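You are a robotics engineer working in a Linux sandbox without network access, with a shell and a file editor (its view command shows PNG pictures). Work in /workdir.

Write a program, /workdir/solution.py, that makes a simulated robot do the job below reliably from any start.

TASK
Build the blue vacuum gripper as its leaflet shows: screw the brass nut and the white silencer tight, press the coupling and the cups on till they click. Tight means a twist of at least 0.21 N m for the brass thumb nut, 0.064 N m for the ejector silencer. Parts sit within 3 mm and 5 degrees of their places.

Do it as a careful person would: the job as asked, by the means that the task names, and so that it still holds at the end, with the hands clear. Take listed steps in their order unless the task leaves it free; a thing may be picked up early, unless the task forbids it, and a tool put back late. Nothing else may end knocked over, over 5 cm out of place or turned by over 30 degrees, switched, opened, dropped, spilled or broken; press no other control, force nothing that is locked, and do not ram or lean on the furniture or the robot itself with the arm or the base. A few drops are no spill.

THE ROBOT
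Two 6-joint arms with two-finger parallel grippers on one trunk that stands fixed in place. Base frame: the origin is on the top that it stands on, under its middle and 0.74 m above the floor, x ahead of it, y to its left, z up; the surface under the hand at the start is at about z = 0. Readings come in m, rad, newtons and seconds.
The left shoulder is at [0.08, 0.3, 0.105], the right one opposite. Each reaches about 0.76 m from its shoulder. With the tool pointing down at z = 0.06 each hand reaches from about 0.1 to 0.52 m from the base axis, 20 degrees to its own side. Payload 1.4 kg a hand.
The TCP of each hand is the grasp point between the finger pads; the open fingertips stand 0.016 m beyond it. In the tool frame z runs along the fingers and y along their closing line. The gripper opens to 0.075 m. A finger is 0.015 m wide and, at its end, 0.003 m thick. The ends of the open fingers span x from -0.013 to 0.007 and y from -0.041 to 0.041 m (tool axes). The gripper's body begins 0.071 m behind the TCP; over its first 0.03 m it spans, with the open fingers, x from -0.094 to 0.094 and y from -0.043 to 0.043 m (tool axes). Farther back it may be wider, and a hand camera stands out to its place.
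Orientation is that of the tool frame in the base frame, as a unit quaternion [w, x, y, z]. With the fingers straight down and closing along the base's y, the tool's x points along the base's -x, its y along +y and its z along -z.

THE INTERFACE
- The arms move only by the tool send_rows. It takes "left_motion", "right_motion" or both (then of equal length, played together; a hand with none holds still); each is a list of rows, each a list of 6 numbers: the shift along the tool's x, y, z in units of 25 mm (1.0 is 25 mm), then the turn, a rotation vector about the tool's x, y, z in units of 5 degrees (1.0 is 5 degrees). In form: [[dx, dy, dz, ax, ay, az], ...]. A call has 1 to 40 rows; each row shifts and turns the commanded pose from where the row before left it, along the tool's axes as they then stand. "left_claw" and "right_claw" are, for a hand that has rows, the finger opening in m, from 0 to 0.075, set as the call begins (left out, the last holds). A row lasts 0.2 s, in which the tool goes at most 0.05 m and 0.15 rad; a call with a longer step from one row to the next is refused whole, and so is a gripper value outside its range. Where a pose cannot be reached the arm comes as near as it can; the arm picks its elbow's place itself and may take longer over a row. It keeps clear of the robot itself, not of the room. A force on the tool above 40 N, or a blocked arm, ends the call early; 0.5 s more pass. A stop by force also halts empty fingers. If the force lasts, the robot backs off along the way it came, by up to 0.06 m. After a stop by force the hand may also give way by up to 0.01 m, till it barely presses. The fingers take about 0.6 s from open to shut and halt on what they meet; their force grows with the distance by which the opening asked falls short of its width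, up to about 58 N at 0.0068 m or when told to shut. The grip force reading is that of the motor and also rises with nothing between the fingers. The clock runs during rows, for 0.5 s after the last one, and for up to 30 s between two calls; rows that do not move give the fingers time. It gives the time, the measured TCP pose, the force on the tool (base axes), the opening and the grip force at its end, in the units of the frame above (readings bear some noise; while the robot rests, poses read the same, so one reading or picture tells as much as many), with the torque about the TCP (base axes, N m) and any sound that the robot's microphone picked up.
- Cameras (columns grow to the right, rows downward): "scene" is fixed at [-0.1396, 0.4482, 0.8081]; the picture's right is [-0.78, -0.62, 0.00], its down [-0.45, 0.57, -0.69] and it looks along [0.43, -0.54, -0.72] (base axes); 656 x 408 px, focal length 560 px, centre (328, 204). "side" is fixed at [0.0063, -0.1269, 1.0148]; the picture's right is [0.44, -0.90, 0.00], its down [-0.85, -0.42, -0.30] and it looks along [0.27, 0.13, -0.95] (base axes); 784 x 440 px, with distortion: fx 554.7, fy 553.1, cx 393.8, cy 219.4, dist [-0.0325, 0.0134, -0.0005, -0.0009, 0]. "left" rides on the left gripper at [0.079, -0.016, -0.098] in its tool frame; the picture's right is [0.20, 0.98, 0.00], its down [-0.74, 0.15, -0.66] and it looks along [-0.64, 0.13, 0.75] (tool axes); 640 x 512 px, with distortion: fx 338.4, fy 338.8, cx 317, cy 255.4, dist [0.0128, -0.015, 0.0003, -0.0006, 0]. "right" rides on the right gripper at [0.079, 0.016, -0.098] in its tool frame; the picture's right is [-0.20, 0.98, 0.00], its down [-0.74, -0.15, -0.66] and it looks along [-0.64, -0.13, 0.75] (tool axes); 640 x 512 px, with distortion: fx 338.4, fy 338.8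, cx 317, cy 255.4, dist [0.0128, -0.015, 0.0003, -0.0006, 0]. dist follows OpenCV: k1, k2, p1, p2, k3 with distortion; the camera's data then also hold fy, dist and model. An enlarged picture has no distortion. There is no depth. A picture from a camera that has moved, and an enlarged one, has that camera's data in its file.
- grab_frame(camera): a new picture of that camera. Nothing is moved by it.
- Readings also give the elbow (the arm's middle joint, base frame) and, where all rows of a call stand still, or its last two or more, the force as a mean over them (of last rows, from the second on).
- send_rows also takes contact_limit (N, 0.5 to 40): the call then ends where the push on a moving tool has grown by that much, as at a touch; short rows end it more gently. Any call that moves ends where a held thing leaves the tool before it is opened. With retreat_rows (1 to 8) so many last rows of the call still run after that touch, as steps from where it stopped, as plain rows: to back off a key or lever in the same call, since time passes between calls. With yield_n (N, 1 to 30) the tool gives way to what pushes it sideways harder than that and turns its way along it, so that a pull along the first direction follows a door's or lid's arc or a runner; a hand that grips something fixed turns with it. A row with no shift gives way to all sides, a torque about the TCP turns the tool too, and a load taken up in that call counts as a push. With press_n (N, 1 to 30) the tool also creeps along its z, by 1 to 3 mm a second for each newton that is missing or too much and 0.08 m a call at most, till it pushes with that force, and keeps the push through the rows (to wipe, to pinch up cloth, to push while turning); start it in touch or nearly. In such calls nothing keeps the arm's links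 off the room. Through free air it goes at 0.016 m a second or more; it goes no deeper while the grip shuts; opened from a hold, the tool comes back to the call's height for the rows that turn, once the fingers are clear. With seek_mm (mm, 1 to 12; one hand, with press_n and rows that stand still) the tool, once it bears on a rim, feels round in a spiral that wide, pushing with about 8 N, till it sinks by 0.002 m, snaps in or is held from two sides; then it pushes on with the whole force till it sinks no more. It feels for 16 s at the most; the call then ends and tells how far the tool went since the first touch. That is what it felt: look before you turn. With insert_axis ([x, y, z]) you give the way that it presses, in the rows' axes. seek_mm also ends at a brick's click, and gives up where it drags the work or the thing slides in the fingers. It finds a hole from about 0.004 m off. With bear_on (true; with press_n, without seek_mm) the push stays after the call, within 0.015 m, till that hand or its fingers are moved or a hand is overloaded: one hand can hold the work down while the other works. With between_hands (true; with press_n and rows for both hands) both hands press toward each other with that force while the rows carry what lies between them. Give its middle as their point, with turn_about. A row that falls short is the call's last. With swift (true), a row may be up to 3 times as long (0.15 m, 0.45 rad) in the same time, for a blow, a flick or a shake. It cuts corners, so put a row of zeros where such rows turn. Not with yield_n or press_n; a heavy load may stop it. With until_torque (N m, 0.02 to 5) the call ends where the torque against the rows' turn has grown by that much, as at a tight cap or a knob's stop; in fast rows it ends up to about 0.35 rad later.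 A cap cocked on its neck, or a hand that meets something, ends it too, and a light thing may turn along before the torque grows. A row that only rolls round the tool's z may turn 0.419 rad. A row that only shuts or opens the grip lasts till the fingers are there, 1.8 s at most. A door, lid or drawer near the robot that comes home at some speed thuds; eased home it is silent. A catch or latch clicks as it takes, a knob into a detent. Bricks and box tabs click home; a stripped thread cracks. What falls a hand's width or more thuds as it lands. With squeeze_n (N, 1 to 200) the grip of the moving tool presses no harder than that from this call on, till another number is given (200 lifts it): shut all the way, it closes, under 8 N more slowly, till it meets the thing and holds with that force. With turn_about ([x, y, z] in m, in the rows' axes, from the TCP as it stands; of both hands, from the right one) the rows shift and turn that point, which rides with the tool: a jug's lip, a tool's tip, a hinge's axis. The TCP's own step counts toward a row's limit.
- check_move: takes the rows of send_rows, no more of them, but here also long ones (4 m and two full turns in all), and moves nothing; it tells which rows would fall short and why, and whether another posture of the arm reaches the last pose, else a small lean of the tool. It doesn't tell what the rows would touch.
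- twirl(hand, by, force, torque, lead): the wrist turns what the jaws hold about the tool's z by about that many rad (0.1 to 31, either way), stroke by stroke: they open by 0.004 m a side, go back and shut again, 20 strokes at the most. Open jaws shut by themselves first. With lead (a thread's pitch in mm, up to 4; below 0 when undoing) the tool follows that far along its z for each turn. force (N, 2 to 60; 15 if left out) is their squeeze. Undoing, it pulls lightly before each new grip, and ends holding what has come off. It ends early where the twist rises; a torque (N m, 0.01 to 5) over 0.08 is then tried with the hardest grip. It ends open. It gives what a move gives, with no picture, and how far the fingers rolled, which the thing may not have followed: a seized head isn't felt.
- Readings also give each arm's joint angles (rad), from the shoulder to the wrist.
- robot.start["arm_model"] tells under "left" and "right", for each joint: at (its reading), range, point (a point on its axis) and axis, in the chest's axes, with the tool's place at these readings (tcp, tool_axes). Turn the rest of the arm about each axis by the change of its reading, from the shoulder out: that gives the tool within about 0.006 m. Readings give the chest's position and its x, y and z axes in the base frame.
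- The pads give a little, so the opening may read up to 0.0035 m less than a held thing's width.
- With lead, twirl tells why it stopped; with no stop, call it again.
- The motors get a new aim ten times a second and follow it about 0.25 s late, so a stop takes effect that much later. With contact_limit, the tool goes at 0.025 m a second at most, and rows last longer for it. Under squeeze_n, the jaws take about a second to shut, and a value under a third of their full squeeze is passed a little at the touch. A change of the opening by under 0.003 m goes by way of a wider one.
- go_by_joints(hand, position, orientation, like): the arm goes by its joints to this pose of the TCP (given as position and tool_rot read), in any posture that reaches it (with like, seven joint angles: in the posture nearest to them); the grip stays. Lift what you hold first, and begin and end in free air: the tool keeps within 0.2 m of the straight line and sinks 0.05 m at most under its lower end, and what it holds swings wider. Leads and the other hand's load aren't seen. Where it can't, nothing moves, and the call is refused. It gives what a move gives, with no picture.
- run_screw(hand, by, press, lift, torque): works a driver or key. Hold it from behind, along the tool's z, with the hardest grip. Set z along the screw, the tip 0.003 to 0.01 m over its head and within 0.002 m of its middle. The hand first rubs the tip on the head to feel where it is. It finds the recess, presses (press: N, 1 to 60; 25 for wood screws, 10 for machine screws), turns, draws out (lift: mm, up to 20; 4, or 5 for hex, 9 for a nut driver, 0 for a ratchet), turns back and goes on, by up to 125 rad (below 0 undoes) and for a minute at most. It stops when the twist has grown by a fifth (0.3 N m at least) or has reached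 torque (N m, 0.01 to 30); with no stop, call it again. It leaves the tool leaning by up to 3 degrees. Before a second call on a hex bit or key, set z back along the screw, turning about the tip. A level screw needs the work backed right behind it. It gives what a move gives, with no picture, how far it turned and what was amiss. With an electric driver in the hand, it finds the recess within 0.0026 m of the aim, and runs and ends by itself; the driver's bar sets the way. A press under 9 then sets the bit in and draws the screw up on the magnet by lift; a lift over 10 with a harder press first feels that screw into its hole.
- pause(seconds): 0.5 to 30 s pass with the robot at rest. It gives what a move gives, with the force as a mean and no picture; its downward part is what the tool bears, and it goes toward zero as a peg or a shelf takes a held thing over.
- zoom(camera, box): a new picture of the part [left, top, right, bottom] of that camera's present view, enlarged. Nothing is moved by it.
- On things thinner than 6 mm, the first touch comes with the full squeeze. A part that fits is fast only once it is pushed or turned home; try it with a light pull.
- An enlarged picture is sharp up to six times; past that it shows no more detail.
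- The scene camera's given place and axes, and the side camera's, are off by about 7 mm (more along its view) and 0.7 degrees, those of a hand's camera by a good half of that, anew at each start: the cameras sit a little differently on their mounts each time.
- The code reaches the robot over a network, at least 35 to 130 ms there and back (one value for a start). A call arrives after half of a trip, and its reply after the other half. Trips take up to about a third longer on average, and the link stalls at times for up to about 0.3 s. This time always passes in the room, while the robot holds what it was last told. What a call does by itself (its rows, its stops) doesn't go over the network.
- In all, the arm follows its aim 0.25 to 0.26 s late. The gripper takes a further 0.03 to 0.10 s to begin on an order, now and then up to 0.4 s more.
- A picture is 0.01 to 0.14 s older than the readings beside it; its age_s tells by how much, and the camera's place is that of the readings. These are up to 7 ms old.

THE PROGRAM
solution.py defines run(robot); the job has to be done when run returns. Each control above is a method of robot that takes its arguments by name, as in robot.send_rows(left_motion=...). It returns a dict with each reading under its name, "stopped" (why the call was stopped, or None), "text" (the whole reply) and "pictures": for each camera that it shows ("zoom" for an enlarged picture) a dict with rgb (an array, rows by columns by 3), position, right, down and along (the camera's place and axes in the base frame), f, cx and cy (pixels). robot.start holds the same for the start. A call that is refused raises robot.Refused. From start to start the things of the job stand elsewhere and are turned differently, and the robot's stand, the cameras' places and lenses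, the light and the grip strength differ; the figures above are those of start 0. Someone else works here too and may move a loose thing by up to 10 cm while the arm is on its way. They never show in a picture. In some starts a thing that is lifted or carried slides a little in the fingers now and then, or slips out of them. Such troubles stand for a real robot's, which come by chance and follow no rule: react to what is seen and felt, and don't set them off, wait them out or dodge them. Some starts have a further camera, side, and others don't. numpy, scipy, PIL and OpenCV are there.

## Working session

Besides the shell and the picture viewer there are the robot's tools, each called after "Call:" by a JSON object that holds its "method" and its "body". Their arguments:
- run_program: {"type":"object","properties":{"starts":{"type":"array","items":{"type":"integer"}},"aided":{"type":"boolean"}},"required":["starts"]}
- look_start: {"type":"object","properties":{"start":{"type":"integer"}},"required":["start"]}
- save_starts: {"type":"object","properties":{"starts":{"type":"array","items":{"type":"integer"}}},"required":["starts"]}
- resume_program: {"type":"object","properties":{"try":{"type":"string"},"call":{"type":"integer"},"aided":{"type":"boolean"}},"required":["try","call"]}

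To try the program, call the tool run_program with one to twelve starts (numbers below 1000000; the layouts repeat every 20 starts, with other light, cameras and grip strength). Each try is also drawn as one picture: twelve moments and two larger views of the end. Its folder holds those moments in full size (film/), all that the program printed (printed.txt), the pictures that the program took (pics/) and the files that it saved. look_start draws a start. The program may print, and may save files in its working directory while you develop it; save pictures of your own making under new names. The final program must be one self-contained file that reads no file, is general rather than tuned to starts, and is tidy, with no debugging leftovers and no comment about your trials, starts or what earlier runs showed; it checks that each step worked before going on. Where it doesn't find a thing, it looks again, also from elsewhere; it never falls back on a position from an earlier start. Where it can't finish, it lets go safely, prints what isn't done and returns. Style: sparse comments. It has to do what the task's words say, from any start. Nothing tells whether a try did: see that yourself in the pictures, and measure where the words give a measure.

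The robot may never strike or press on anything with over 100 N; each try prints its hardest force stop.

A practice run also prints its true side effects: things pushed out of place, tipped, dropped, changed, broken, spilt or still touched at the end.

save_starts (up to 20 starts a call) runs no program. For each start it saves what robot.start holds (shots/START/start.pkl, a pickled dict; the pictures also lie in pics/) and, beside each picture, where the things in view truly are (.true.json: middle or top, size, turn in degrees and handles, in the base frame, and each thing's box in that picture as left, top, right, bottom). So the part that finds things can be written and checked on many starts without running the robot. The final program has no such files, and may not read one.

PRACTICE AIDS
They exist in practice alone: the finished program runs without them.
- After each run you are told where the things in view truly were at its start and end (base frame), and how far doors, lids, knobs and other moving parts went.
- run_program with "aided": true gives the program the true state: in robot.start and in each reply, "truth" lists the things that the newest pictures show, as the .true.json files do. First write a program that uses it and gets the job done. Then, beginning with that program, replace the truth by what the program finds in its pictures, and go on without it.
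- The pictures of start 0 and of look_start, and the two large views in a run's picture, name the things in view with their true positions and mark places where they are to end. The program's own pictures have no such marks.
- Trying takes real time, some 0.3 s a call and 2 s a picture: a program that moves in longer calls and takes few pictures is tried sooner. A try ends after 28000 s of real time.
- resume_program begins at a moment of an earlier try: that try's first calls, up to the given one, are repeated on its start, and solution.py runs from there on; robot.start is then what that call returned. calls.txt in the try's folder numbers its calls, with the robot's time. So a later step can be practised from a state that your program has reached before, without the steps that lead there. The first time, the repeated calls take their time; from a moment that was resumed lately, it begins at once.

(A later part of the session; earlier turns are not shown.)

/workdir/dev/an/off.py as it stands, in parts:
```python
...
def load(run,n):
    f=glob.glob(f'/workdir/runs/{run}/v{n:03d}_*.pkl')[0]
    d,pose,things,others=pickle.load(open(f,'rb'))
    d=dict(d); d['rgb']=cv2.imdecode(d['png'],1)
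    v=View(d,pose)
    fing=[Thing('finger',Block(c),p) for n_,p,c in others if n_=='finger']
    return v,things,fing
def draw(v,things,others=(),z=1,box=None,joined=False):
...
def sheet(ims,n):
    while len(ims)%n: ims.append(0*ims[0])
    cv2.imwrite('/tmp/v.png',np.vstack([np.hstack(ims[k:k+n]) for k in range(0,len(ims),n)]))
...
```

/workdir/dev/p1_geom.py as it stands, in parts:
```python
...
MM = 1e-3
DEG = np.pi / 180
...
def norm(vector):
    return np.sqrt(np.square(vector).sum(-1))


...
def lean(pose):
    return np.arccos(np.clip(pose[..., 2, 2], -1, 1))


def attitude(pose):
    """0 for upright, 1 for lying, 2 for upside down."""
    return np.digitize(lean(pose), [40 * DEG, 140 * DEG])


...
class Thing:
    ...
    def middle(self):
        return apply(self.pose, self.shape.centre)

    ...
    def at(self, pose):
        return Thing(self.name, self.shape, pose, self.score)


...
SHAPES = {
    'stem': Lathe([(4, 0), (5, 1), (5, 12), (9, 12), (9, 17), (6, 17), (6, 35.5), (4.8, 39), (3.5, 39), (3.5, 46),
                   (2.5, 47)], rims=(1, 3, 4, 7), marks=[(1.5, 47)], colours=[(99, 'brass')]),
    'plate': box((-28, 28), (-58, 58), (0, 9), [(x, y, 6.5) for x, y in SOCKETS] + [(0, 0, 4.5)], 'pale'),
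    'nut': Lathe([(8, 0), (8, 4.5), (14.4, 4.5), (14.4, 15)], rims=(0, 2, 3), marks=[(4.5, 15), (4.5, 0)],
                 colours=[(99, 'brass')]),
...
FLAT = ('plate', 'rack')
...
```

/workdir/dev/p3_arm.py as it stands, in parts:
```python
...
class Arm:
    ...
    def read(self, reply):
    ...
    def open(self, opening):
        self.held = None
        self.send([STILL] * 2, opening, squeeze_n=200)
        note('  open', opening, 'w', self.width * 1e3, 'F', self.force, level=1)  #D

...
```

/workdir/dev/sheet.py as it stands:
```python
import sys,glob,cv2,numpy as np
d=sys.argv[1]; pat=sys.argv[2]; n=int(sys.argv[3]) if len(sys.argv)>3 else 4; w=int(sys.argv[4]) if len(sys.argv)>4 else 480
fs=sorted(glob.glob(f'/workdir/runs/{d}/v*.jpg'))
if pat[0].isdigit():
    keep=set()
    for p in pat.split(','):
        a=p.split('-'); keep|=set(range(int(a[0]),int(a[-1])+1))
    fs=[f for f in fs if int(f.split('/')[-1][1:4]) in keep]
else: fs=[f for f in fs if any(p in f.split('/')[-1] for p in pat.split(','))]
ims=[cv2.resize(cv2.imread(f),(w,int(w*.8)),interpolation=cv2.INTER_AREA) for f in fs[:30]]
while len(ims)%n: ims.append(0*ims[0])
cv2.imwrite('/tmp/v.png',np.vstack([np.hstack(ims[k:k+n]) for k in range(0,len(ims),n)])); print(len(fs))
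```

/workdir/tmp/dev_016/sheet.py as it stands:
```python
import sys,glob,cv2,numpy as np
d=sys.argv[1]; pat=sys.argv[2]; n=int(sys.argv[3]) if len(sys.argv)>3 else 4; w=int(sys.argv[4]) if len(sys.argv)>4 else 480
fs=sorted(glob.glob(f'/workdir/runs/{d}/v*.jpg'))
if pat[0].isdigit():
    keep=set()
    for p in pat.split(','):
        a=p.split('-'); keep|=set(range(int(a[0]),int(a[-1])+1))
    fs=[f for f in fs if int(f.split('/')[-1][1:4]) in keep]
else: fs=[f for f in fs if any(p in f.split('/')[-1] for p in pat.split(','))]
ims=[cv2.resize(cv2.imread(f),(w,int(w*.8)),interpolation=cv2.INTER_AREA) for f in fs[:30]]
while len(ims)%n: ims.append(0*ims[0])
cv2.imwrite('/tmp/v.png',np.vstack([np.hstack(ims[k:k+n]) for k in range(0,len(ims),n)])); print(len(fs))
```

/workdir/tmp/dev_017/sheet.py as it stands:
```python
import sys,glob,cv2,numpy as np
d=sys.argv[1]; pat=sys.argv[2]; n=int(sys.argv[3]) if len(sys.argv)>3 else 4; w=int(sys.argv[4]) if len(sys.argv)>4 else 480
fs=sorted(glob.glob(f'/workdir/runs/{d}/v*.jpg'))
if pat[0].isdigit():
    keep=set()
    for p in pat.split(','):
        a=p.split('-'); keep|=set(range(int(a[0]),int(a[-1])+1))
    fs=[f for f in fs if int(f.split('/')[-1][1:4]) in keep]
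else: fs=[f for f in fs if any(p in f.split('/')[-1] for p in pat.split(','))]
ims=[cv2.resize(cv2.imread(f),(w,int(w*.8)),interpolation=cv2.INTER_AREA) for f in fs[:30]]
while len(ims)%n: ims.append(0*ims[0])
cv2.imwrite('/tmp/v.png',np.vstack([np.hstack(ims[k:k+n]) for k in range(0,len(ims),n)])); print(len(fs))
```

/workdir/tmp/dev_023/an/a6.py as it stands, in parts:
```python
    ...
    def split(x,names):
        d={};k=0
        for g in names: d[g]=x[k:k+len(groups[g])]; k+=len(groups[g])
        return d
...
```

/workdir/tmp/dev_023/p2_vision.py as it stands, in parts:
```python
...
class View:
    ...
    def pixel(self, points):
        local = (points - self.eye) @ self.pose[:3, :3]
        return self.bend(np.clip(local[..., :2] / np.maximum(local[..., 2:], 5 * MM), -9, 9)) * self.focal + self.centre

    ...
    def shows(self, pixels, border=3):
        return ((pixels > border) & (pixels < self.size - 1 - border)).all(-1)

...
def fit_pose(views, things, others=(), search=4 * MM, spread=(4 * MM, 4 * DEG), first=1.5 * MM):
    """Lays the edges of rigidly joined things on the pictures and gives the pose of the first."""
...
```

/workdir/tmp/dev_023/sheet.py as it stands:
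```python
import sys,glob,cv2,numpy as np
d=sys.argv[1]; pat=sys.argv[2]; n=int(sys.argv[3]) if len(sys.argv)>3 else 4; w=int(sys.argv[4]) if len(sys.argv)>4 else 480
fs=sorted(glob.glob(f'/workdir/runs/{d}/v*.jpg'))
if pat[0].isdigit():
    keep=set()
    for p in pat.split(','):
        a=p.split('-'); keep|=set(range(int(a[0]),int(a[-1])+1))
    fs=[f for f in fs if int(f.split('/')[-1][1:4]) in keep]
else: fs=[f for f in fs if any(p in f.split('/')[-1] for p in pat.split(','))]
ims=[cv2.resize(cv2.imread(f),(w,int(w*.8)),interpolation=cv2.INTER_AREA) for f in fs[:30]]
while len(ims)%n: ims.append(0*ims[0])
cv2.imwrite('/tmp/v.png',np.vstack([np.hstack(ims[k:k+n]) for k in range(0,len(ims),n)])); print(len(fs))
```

View /workdir/runs/026_start83/film.png

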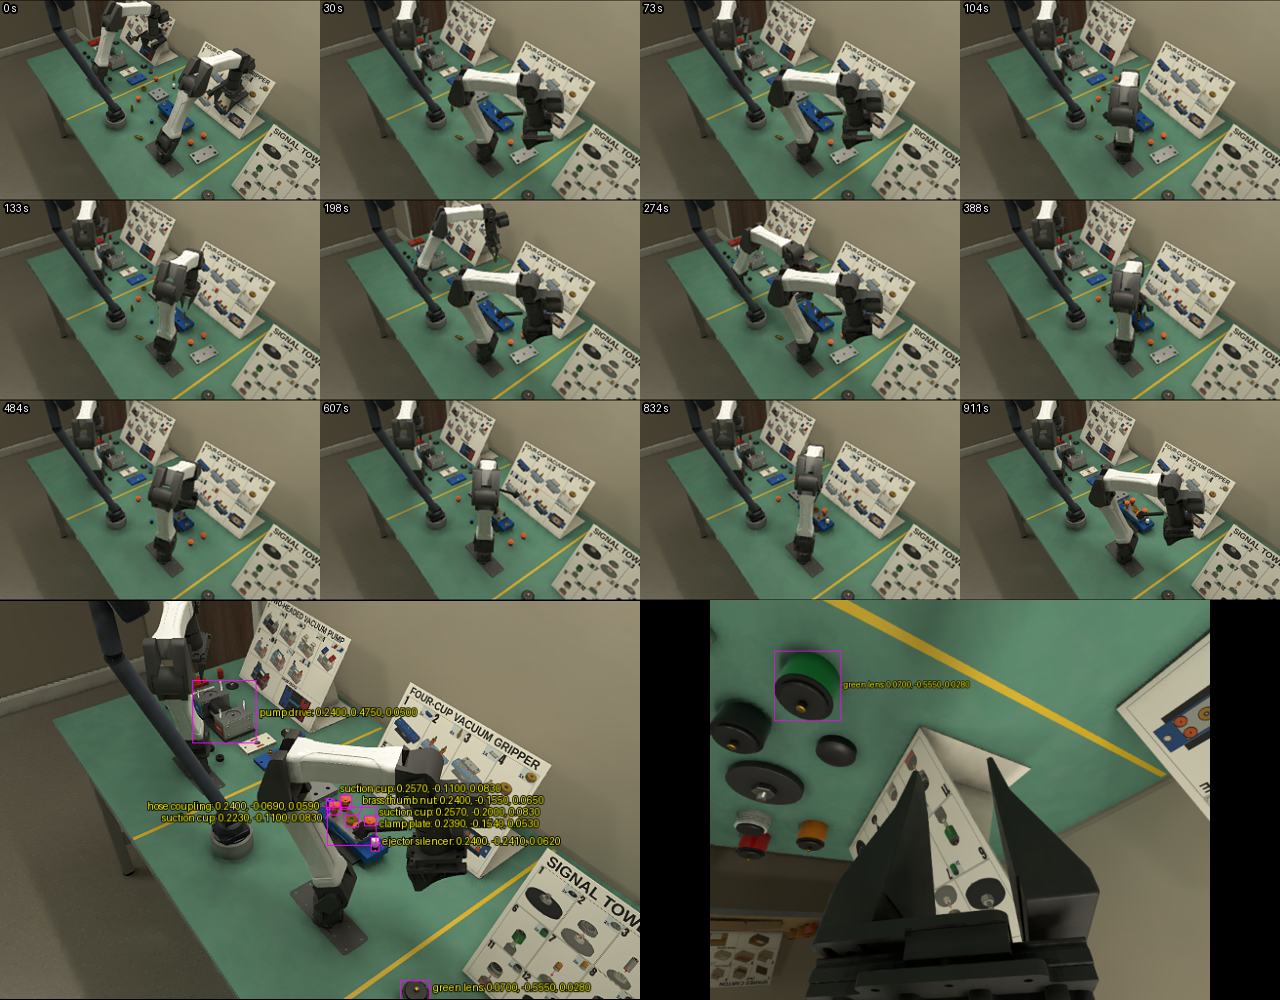

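```bash
cd /workdir && awk '/#11[5-9]\]|#12[0-9]\]|#13[0-9]\]|#14[0-5]\]/' runs/026_start39/log.txt | grep -v '^    ' | cut -c1-210; grep -E '^#12[3-8] ' runs/026_start39/texts.txt | cut -c1-500
```

```text
  [207 #115]   moved 31 [ 1.3 -2.1  4.8 16.4  4.2 -4.6] F [1.4 0.3 3. ] M [ 0.05 -0.06 -0.04] w 22 None
  [207 #115] travel right 2 [ 386.2 -427.8   33.9]mm
  [210 #116]   moved 9 [ 1.9  1.8 -0.2  1.1 -3.5 -3. ] F [-4.2  2.1 -0.9] M [ 0.04 -0.03 -0.05] w 70.1 None
  [211 #117]   moved 2 [-1.1 -0.3 -0.2  1.4  3.8  0.2] F [0.3 1.4 1.9] M [ 0.06  0.03 -0.06] w 70.1 None
[211 #118] part plate [np.float64(0.95)] 222 [ 385.2 -427.2    2.7]mm [ -0.3   0.5   4.6 -10.7   3.7  -3.2]
[211 #119] observe right 320 ['rac0', 'cup0', 'ste99', 'pla1', 'cup0', 'sil0', 'cup0', 'cup0', 'nut0', 'cou0']
  [214 #120]   moved 1 [-1.7 -0.7  0.5  6.5  2.4  3.2] F [ 1.6 -0.1  2.6] M [ 0.08  0.01 -0.01] w 70.1 None
  [217 #121]   eased [-0.6 -1.2  0.3  1.1 -2.3 -5.6] F [-1.2  0.4 -0.3] e [ 4.9  2.6 -2.3  1.5  1.7 -0.8] None
[217 #121] in tool [-0.3  1.3  0.3  1.5  2.  -5.7]
  [218 #122]   shut 28 w 55.8 25.9 F [-1.48  0.03 -0.18]
  [220 #123]   moved 3 [-0.6 -0.2 -6.   5.2 11.7 -0.3] F [-0.5 -0.1 -1.9] M [-0.02 -0.07 -0.01] w 56.3 None
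[220 #124] held plate [np.float64(0.1), np.float64(0.33), np.float64(0.31), np.float64(0.29), np.float64(0.3)] 73 [-0.7  0.2 29.1]mm [  -1.     0.2    9.     2.8 -117.9   -0.7] axis [119.6   2.7]
  [220 #124] travel right 3 [ 338.9 -156.7  106.7]mm
[224 #125] TROUBLE the right arm was stopped: stopped in row 1 (right hand): the held thing left the tool; the commanded pose is now the measured one
  [226 #126]   open 0.07 w 70 F [ 1.7 -0.5  0.6]
[226 #126] MARK plate
  [226 #126] travel right 2 [ 292.3 -362.9  201.3]mm
  [228 #127]   moved 2 [-0.7  0.5 -4.6  2.8  7.9 -0.2] F [-0.2  0.  -1.8] M [-0.03 -0.02  0.02] w 75 None
  [230 #128]   moved 6 [-0.2 -0.8  3.1  1.9 -5.   0.5] F [ 2.2 -1.6  1.9] M [ 0.02 -0.05  0.06] w 75 None
[230 #129] observe right 311 ['rac0', 'cup0', 'ste99', 'cup0', 'sil0', 'cup0', 'cup0', 'nut0', 'cou0', 'pla0']
[230 #129] PLAN plate direct [ 386.6 -429.9    4.5]mm right 5.8 tilt 0 None
  [230 #129] travel right 2 [ 387.3 -430.1   35.4]mm
  [234 #130]   moved 6 [ 1.   0.7  1.4 -3.7 -6.6  1.2] F [-4.5  2.4 -0.8] M [-0.04  0.03 -0.03] w 69.9 None
  [235 #131]   moved 2 [ 1.1 -1.8  0.1 -3.4 -1.1 -2.9] F [-0.1  1.   0.4] M [-0.02  0.08 -0.07] w 69.9 None
[235 #132] part plate [np.float64(0.97)] 225 [ 384.9 -428.1    2.8]mm [ -1.8   1.8   2.8 -14.4   0.3   0.4]
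[235 #133] observe right 304 ['rac0', 'cup0', 'ste99', 'cup0', 'sil0', 'cup0', 'cup0', 'nut0', 'cou0', 'pla1']
  [240 #134]   eased [-3.9  1.6 -6.1  8.3 18.6  1.1] F [ 5.1 -2.2 -0.3] e [ -0.2  -9.1 -14.9   3.5   1.8   1. ] None
  [240 #135]   moved 1 [-0.79  0.11 -0.14 -0.33 -1.07 -0.15] F [ 0.  -0.7  1.2] M [0.08 0.05 0.01] w 69.9 None
[240 #135] in tool [-0.8  0.1  1.9 -0.1  1.1 -0.2]
  [242 #136]   shut 28 w 55.8 25.7 F [ 0.49 -0.98  1.16]
  [243 #137]   moved 3 [-0.2  0.2 -3.2  0.6  4.6 -0.1] F [-0.6  0.  -3. ] M [-0.05 -0.03  0.05] w 55.8 None
[243 #138] held plate [np.float64(0.85)] 183 [-0.6  0.  20. ]mm [-0.67  0.02  0.21  1.13 -0.69 -1.3 ] axis [-0.44  1.13]
  [243 #138] travel right 3 [ 338.9 -157.7  106.5]mm
  [245 #139]   moved 2 [-0.4  0.1  0.9 -1.  -3.8  0.1] F [-0.4 -0.2 -3.3] M [ 0.01 -0.03  0.  ] w 55.8 None
  [250 #140]   moved 20 [-1.4  0.2 -2.5 -4.6  4.  -0.3] F [ 1.6  0.3 -1.7] M [-0.02 -0.07 -0.04] w 55.8 None
  [251 #141]   moved 1 [ 1.3  0.8  2.3  3.2 -6.2  0.6] F [ 3.7  2.4 -0.5] M [-0.03  0.03 -0.03] w 55.8 None
[251 #142] held plate [np.float64(0.92)] 199 [-0.5 -0.  20.2]mm [ 0.1 -0.1  0.2 -0.3  3.4  0.9] axis [-3.9  0.9]
[251 #142] body right 1 12 [ 0.8 -0.3 -0.6  1.   0.2 -2.7]
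[251 #142] align plate [ 0.9  0.2 39.  -1.1 -8.4 -1.2]
  [254 #143]   eased [ 0.2  0.5  0.5  1.3 -0.6  4.1] F [ 0.  -0.1 -1. ] e [-0.7  0.2  2.1 -1.   0.7  3.4] None
[254 #144] held plate [np.float64(0.94)] 203 [-0.5 -0.1 20.2]mm [-0.02 -0.03  0.01 -0.17 -0.12  0.31] axis [-3.8  0.7]
[254 #144] body right 1 13 [ 0.8 -0.3 -0.5  2.1  0.  -5.9]
[254 #144] align plate [-0.2 -0.4 34.6 -0.3 -2.8  4.4]
  [257 #145]   eased [-0.1  0.1  2.4 -1.4 -0.4  3.7] F [ 0.2  0.8 -0.8] e [-1.2  1.   8.  -9.5 -1.4  2.5] None
[257 #145] peck plate [-0.  0.  0.]mm miss [-0.   0.1 23.4]mm F [ 0.2  0.8 -0.8] 
#123 send_rows {'right_motion': 3} right joints allow a turn about the tool's z of: [2.269, -1.92]
#124 zoom {'camera': 'right', 'box': [86.31792878753376, 40.619810227117654, 549.274089533113, 410.9847388235811]} 1.38 times; it has an f, cx and cy of its own
#125 send_rows {'right_motion': 3} right joints allow a turn about the tool's z of: [2.269, -1.92] | stopped in row 1 (right hand): the held thing left the tool; the commanded pose is now the measured one
#126 send_rows {'right_motion': 2, 'squeeze_n': 200, 'right_claw': 0.07} right joints allow a turn about the tool's z of: [2.269, -1.92]
#127 send_rows {'right_motion': 3, 'right_claw': 0.075} right joints allow a turn about the tool's z of: [2.269, -1.92]
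#128 send_rows {'right_motion': 7, 'right_claw': 0.075} right joints allow a turn about the tool's z of: [1.571, -2.793]
```

```bash
cd /workdir && ls runs/026_start39 | grep jpg | sed -n 50,66p | tr '\n' ' '; python dev/sheet.py 026_start39 55-62 4 480
```

```text
v050_fitted.jpg v051_part.jpg v052_observe.jpg v053_held.jpg v054_observe.jpg v055_part.jpg v056_observe.jpg v057_held.jpg v058_held.jpg v059_body.jpg v060_held.jpg v061_body.jpg v062_body.jpg v063_fitted.jpg v064_part.jpg v065_observe.jpg v066_held.jpg 8
```

View /tmp/v.png

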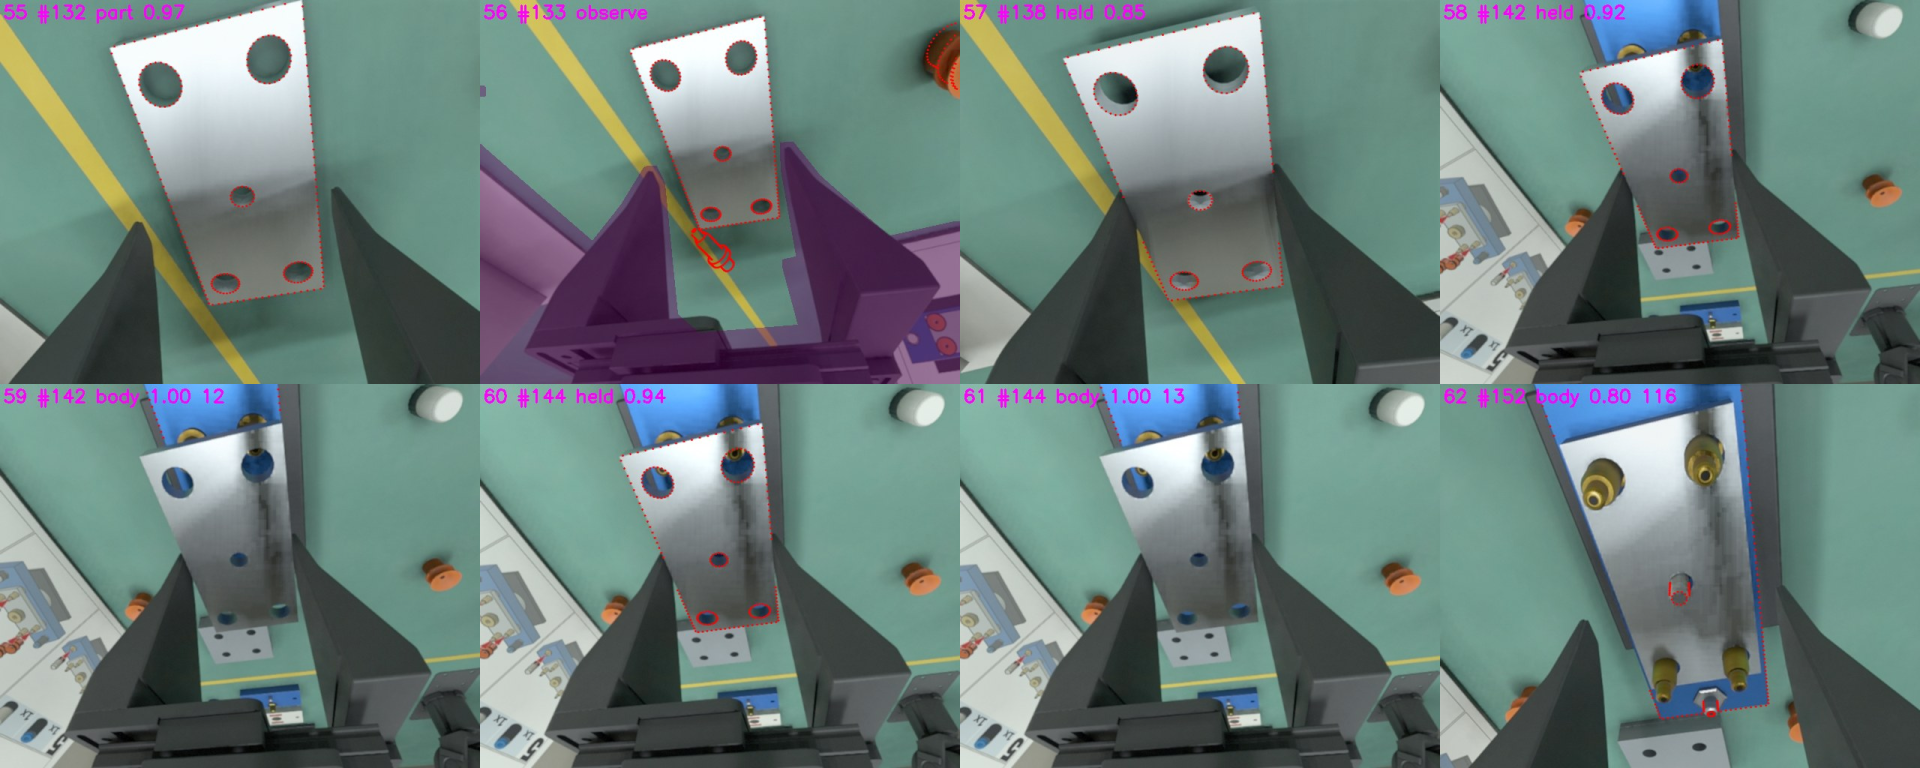

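```bash
cd /workdir && python dev/sheet.py 026_start39 51-54 2 640
```

```text
4
```

View /tmp/v.png

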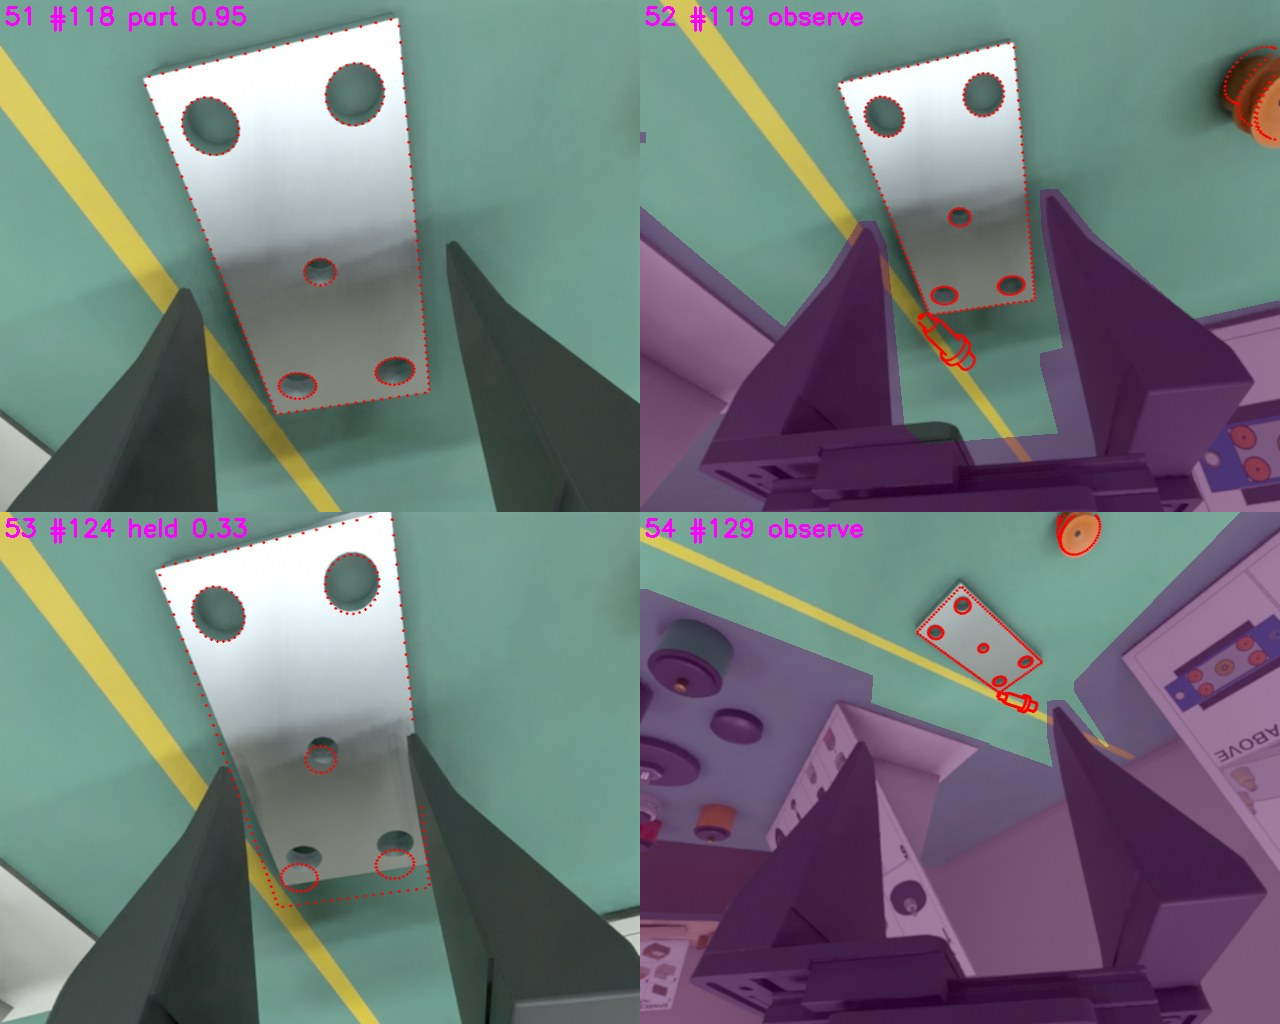

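```bash
cd /workdir && grep -n "blob brass stem 9" runs/026_start39/log.txt | cut -c1-150 | head; for r in runs/02[36]_*; do echo $r $(grep '\] observe' $r/log.txt | grep -oE "[a-z]{3}(9[0-9]|1[0-9][0-9]|8[0-9])'" | sort | uniq -c | tr '\n' ' '); done; grep '\] observe' runs/026_start39/log.txt | head -12 | cut -c1-160; ls runs/026_start39/*observe.jpg | head -12 | tr '\n' ' '
```

```text
20:    [14 #12] blob brass stem 99 [ 467.4 -468.7    7.8]mm [0.55 0.05 1.   1.  ]
runs/023_start33
runs/023_start40 59 ste99'
runs/023_start41
runs/023_start45 4 sil180'
runs/023_start52 3 ste99'
runs/023_start63 15 ste99'
runs/026_start34 7 ste99'
runs/026_start35 19 ste99'
runs/026_start36
runs/026_start39 19 ste99'
runs/026_start72 35 ste99'
runs/026_start83 1 cou90' 10 ste99'
[14 #12] observe right 676 ['rac0', 'cup0', 'ste0', 'ste99']
[21 #15] observe right 610 ['rac0', 'cup0', 'ste0', 'ste99', 'pla0', 'cup0']
[34 #20] observe left 581 ['rac0', 'cup0', 'ste0', 'ste99', 'pla0', 'cup0', 'ste0']
[39 #23] observe left 541 ['rac0', 'cup0', 'ste0', 'ste99', 'pla0', 'cup0', 'ste0', 'sil0', 'cup0', 'ste0']
[51 #26] observe left 426 ['rac0', 'cup0', 'ste0', 'ste99', 'pla0', 'cup0', 'ste0', 'sil0', 'cup0', 'ste0', 'cup0', 'nut0', 'ste0', 'cou0']
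[66 #30] observe right 384 ['rac0', 'cup0', 'ste0', 'ste99', 'pla0', 'cup0', 'ste0', 'sil0', 'cup0', 'ste0', 'cup0', 'nut0', 'ste0', 'cou0']
[104 #53] observe right 372 ['rac0', 'cup0', 'ste1', 'ste99', 'pla0', 'cup0', 'ste0', 'sil0', 'cup0', 'cup0', 'nut0', 'ste0', 'cou0']
[136 #75] observe right 345 ['rac0', 'cup0', 'ste99', 'pla0', 'cup0', 'ste0', 'sil0', 'cup0', 'cup0', 'nut0', 'ste0', 'cou0']
[173 #97] observe left 333 ['rac0', 'cup0', 'ste99', 'pla0', 'cup0', 'ste0', 'sil0', 'cup0', 'cup0', 'nut0', 'cou0']
[211 #119] observe right 320 ['rac0', 'cup0', 'ste99', 'pla1', 'cup0', 'sil0', 'cup0', 'cup0', 'nut0', 'cou0']
[230 #129] observe right 311 ['rac0', 'cup0', 'ste99', 'cup0', 'sil0', 'cup0', 'cup0', 'nut0', 'cou0', 'pla0']
[235 #133] observe right 304 ['rac0', 'cup0', 'ste99', 'cup0', 'sil0', 'cup0', 'cup0', 'nut0', 'cou0', 'pla1']
runs/026_start39/v005_observe.jpg runs/026_start39/v007_observe.jpg runs/026_start39/v010_observe.jpg runs/026_start39/v012_observe.jpg runs/026_start39/v014_observe.jpg runs/026_start39/v016_observe.jpg runs/026_start39/v025_observe.jpg runs/026_start39/v034_observe.jpg runs/026_start39/v043_observe.jpg runs/026_start39/v052_observe.jpg runs/026_start39/v054_observe.jpg runs/026_start39/v056_observe.jpg 
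```

```bash
cd /workdir && cat > /tmp/ph2.py <<'E'
import glob,re,cv2,numpy as np
ims=[]
for r in sorted(glob.glob('/workdir/runs/02[236]_*')):
    seen=[]
    for l in open(r+'/log.txt'):
        m=re.search(r'#(\d+)\] blob (\w+) (\w+) (\d+) \[(.*?)\]mm \[(.*?)\]',l)
        if m and int(m.group(4))>40:
            p=np.array(m.group(5).split(),float); f=np.array(m.group(6).split(),float)
            if f[0]>.545 and f[1]<.45 and f[2]*f[3]>.6 and not any(np.abs(p-s).max()<15 for s in seen):
                seen.append(p); print(r[-11:],m.group(1),m.group(2),m.group(3),m.group(4),p,f)
E
python /tmp/ph2.py; awk '/#30[5-9]\]|#31[0-9]\]|#32[0-5]\]/' runs/026_start35/log.txt | grep -v '^  ' | cut -c1-200
```

```text
022_start27 300 dark coupling 90 [ 259.4 -235.8    8.5] [0.96 0.02 0.66 1.  ]
022_start28 12 brass stem 99 [ 414.8 -464.3    7.8] [0.61 0.11 1.   0.64]
022_start28 62 pale silencer 180 [308.4   9.5  14.5] [0.8  0.05 0.99 1.  ]
022_start28 339 pale silencer 180 [314.3  86.5  14.5] [0.96 0.35 1.   1.  ]
022_start28 362 dark coupling 90 [258.7 -75.8   8.4] [0.98 0.05 0.63 1.  ]
022_start30 12 brass stem 99 [ 508.7 -368.8    7.8] [0.58 0.04 1.   0.99]
022_start31 20 brass stem 99 [596.7 204.6   7.8] [0.61 0.09 1.   1.  ]
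022_start31 294 pale silencer 180 [299.2  55.8  14.5] [0.85 0.04 0.75 1.  ]
022_start32 13 brass stem 99 [433.6 258.9   7.8] [0.66 0.   1.   0.62]
022_start43 28 brass stem 99 [  29.5 -149.7    7.8] [0.84 0.13 0.97 0.99]
022_start43 139 brass stem 99 [  84.1 -126.6    7.8] [0.91 0.   1.   1.  ]
023_start33 236 pale silencer 180 [349.5 145.6  14.5] [0.71 0.05 0.94 1.  ]
023_start40 13 brass stem 99 [ 506.9 -362.4    7.8] [0.57 0.05 1.   1.  ]
023_start40 33 brass stem 99 [ 478.4 -367.     7.8] [0.63 0.06 1.   0.96]
023_start40 44 brass stem 99 [480.5 252.4   7.8] [0.66 0.1  1.   1.  ]
023_start40 365 dark coupling 90 [ 367.6 -135.5    8.4] [0.98 0.08 0.65 1.  ]
023_start45 322 pale silencer 180 [365.6 134.9  14.5] [0.94 0.27 0.89 1.  ]
023_start52 257 brass stem 99 [ 214.5 -367.7    7.8] [0.72 0.04 0.62 1.  ]
023_start63 28 brass stem 99 [  29.1 -149.4    7.8] [0.85 0.12 0.97 1.  ]
026_start34 12 brass stem 99 [ 500.2 -367.8    7.8] [0.58 0.05 1.   1.  ]
026_start34 23 brass stem 99 [ 613.9 -369.4    7.8] [0.63 0.01 1.   0.65]
026_start35 13 brass stem 99 [ 500.4 -366.7    7.8] [0.56 0.05 1.   1.  ]
026_start35 342 dark coupling 90 [310.5  23.1   8.5] [0.98 0.07 0.67 1.  ]
026_start39 12 brass stem 99 [ 467.4 -468.7    7.8] [0.55 0.05 1.   1.  ]
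026_start72 12 brass stem 99 [424.  254.3   7.8] [0.67 0.04 1.   0.63]
026_start72 15 brass stem 99 [398.  254.7   7.8] [0.68 0.16 1.   0.65]
026_start72 244 brass stem 99 [ 188.4 -370.6    7.8] [0.65 0.14 0.99 1.  ]
026_start83 28 brass stem 99 [  30.9 -149.2    7.8] [0.8  0.1  0.97 1.  ]
026_start83 122 pale silencer 91 [ 133.6 -105.2    8.9] [0.81 0.13 0.91 1.  ]
026_start83 122 dark coupling 90 [ 152.7 -147.4    8.5] [0.91 0.09 0.63 1.  ]
026_start83 141 brass stem 99 [ 112.9 -186.9    7.8] [0.92 0.06 0.73 1.  ]
[638 #305] press 11 [0.1 0.5 2.5]mm F [-1.4  0.5 11.2] 
[640 #306] press 15 [-0.4  0.2 -1.2]mm F [ 1.5 -1.2 14.3] snap
[643 #310] body left 0.98 59 [-0.5  0.  -0.  11.1 -2.1 -1.8]
[643 #310] INSPECT coupling [0.91 0.91 0.51 0.43] 125 height 0.894 was 0
[643 #310] MARK cup
[643 #310] PLAN cup direct [ 442.7 -104.9   12. ]mm right 3.1 tilt 0 None
[655 #314] part cup [np.float64(0.0), np.float64(0.0)] 0 [444.2 -97.5   4.6]mm [ 1.5  7.3  4.6  0.   0.  -0. ]
[655 #315] observe right 262 ['rac0', 'cup0', 'ste99', 'cup0', 'cup0', 'cup0']
[655 #315] TROUBLE the cup is not where it was seen
[655 #315] MARK cup
[655 #315] PLAN cup direct [ 453.6 -189.2   12. ]mm right 3.3 tilt 0 None
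[661 #319] part cup [np.float64(0.95), np.float64(0.18)] 106 [ 453.5 -189.4    0.9]mm [-0.  -0.2  0.9 -2.7  4.2  0. ]
[661 #320] observe right 437 ['rac0', 'cup0', 'ste99', 'cup0', 'cup0', 'cup0']
[669 #323] in tool [ 0.6  0.   1.8 -6.2  0.1 -2. ]
```

```bash
cd /workdir && cat > /tmp/ph3.py <<'E'
exec(open('/workdir/dev/an/off.py').read())
import collections
np.set_printoptions(precision=0,suppress=True,linewidth=200)
ims=[]; up=collections.defaultdict(list)
for r in sorted(glob.glob('/workdir/runs/02[236]_*')):
    run=r.split('/')[-1]; last=[]
    for f in sorted(glob.glob(r+'/v*_observe.pkl')):
        n=int(f.split('/')[-1][1:4])
        things=pickle.load(open(f,'rb'))[2]
        new=[(a,p) for a,p in things if not any(a==b and np.abs(p-q).max()<1e-9 for b,q in last)]; last=things
        new=[(a,p) for a,p in new if a not in FLAT and lean(p)>0.05 or a not in FLAT and abs(p[2,3])<1e-9]
        if not new: continue
        v=load(run,n)[0]
        for a,p in new:
            t=Thing(a,SHAPES[a],p)
            if abs(t.middle[2]-0.0078)>1e-4 and a=='stem' and attitude(p): continue
            if not v.shows(v.pixel(t.middle)): continue
            fit=fit_pose([v],[t],[],4*MM,(5*MM,5*MM,1*MM,.3*DEG,.3*DEG,8*DEG if attitude(p)==1 else 1e-4),1.5*MM)
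            if attitude(p):
                print(run[-7:],n,a,round(lean(p)/DEG),t.middle*1e3,f'{fit.support:.2f}',fit.count,'d',round(norm(t.middle-v.eye),2))
                ims.append(cv2.resize(cv2.getRectSubPix(draw(v,[t.at(fit.pose)],z=2),(300,300),tuple((v.pixel(t.middle)*2).tolist())),(240,240)))
            else: up[a].append(fit.support)
for a,s in up.items(): print(a,len(s),np.percentile(s,[0,5,25,50])*100)
sheet(ims[:32],8)
E
python /tmp/ph3.py
```

```text
start28 5 stem 99 [ 415. -464.    8.] 0.28 21 d 0.44
start28 123 silencer 180 [314.  86.  15.] 0.21 26 d 0.33
start30 5 stem 99 [ 509. -369.    8.] 0.08 12 d 0.48
start32 6 stem 99 [434. 259.   8.] 0.41 25 d 0.47
start32 9 stem 99 [427. 249.   8.] 0.17 27 d 0.45
start43 15 stem 99 [  29. -150.    8.] 0.54 79 d 0.34
start43 21 stem 99 [ 356. -467.    8.] 0.30 18 d 0.44
start40 6 stem 99 [ 507. -362.    8.] 0.14 22 d 0.47
start40 21 stem 99 [ 478. -367.    8.] 0.17 26 d 0.48
start40 28 stem 99 [480. 252.   8.] 0.14 21 d 0.49
start45 114 silencer 180 [366. 135.  15.] 0.25 32 d 0.31
start52 94 stem 99 [ 214. -368.    8.] 0.18 31 d 0.28
start63 15 stem 99 [  29. -149.    8.] 0.49 79 d 0.34
start63 49 stem 99 [  30. -148.    8.] 0.49 80 d 0.31
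start63 52 stem 99 [  29. -149.    8.] 0.28 41 d 0.26
start63 53 stem 99 [  27. -150.    8.] 0.45 64 d 0.37
start63 54 stem 99 [  29. -149.    8.] 0.34 47 d 0.29
start63 55 stem 99 [  27. -148.    8.] 0.61 92 d 0.28
start34 5 stem 99 [ 500. -368.    8.] 0.11 17 d 0.48
start35 6 stem 99 [ 500. -367.    8.] 0.17 25 d 0.48
start39 5 stem 99 [ 467. -469.    8.] 0.15 25 d 0.47
start72 5 stem 99 [424. 254.   8.] 0.34 24 d 0.46
start72 7 stem 99 [398. 255.   8.] 0.35 24 d 0.44
start72 88 stem 99 [ 188. -371.    8.] 0.11 18 d 0.26
start83 15 stem 99 [  31. -149.    8.] 0.43 69 d 0.34
start83 51 coupling 90 [ 153. -147.    8.] 0.17 21 d 0.2
silencer 34 [52. 52. 60. 67.]
stem 103 [49. 53. 59. 73.]
coupling 40 [51. 60. 69. 78.]
cup 153 [22. 69. 79. 86.]
nut 30 [51. 57. 60. 68.]
```

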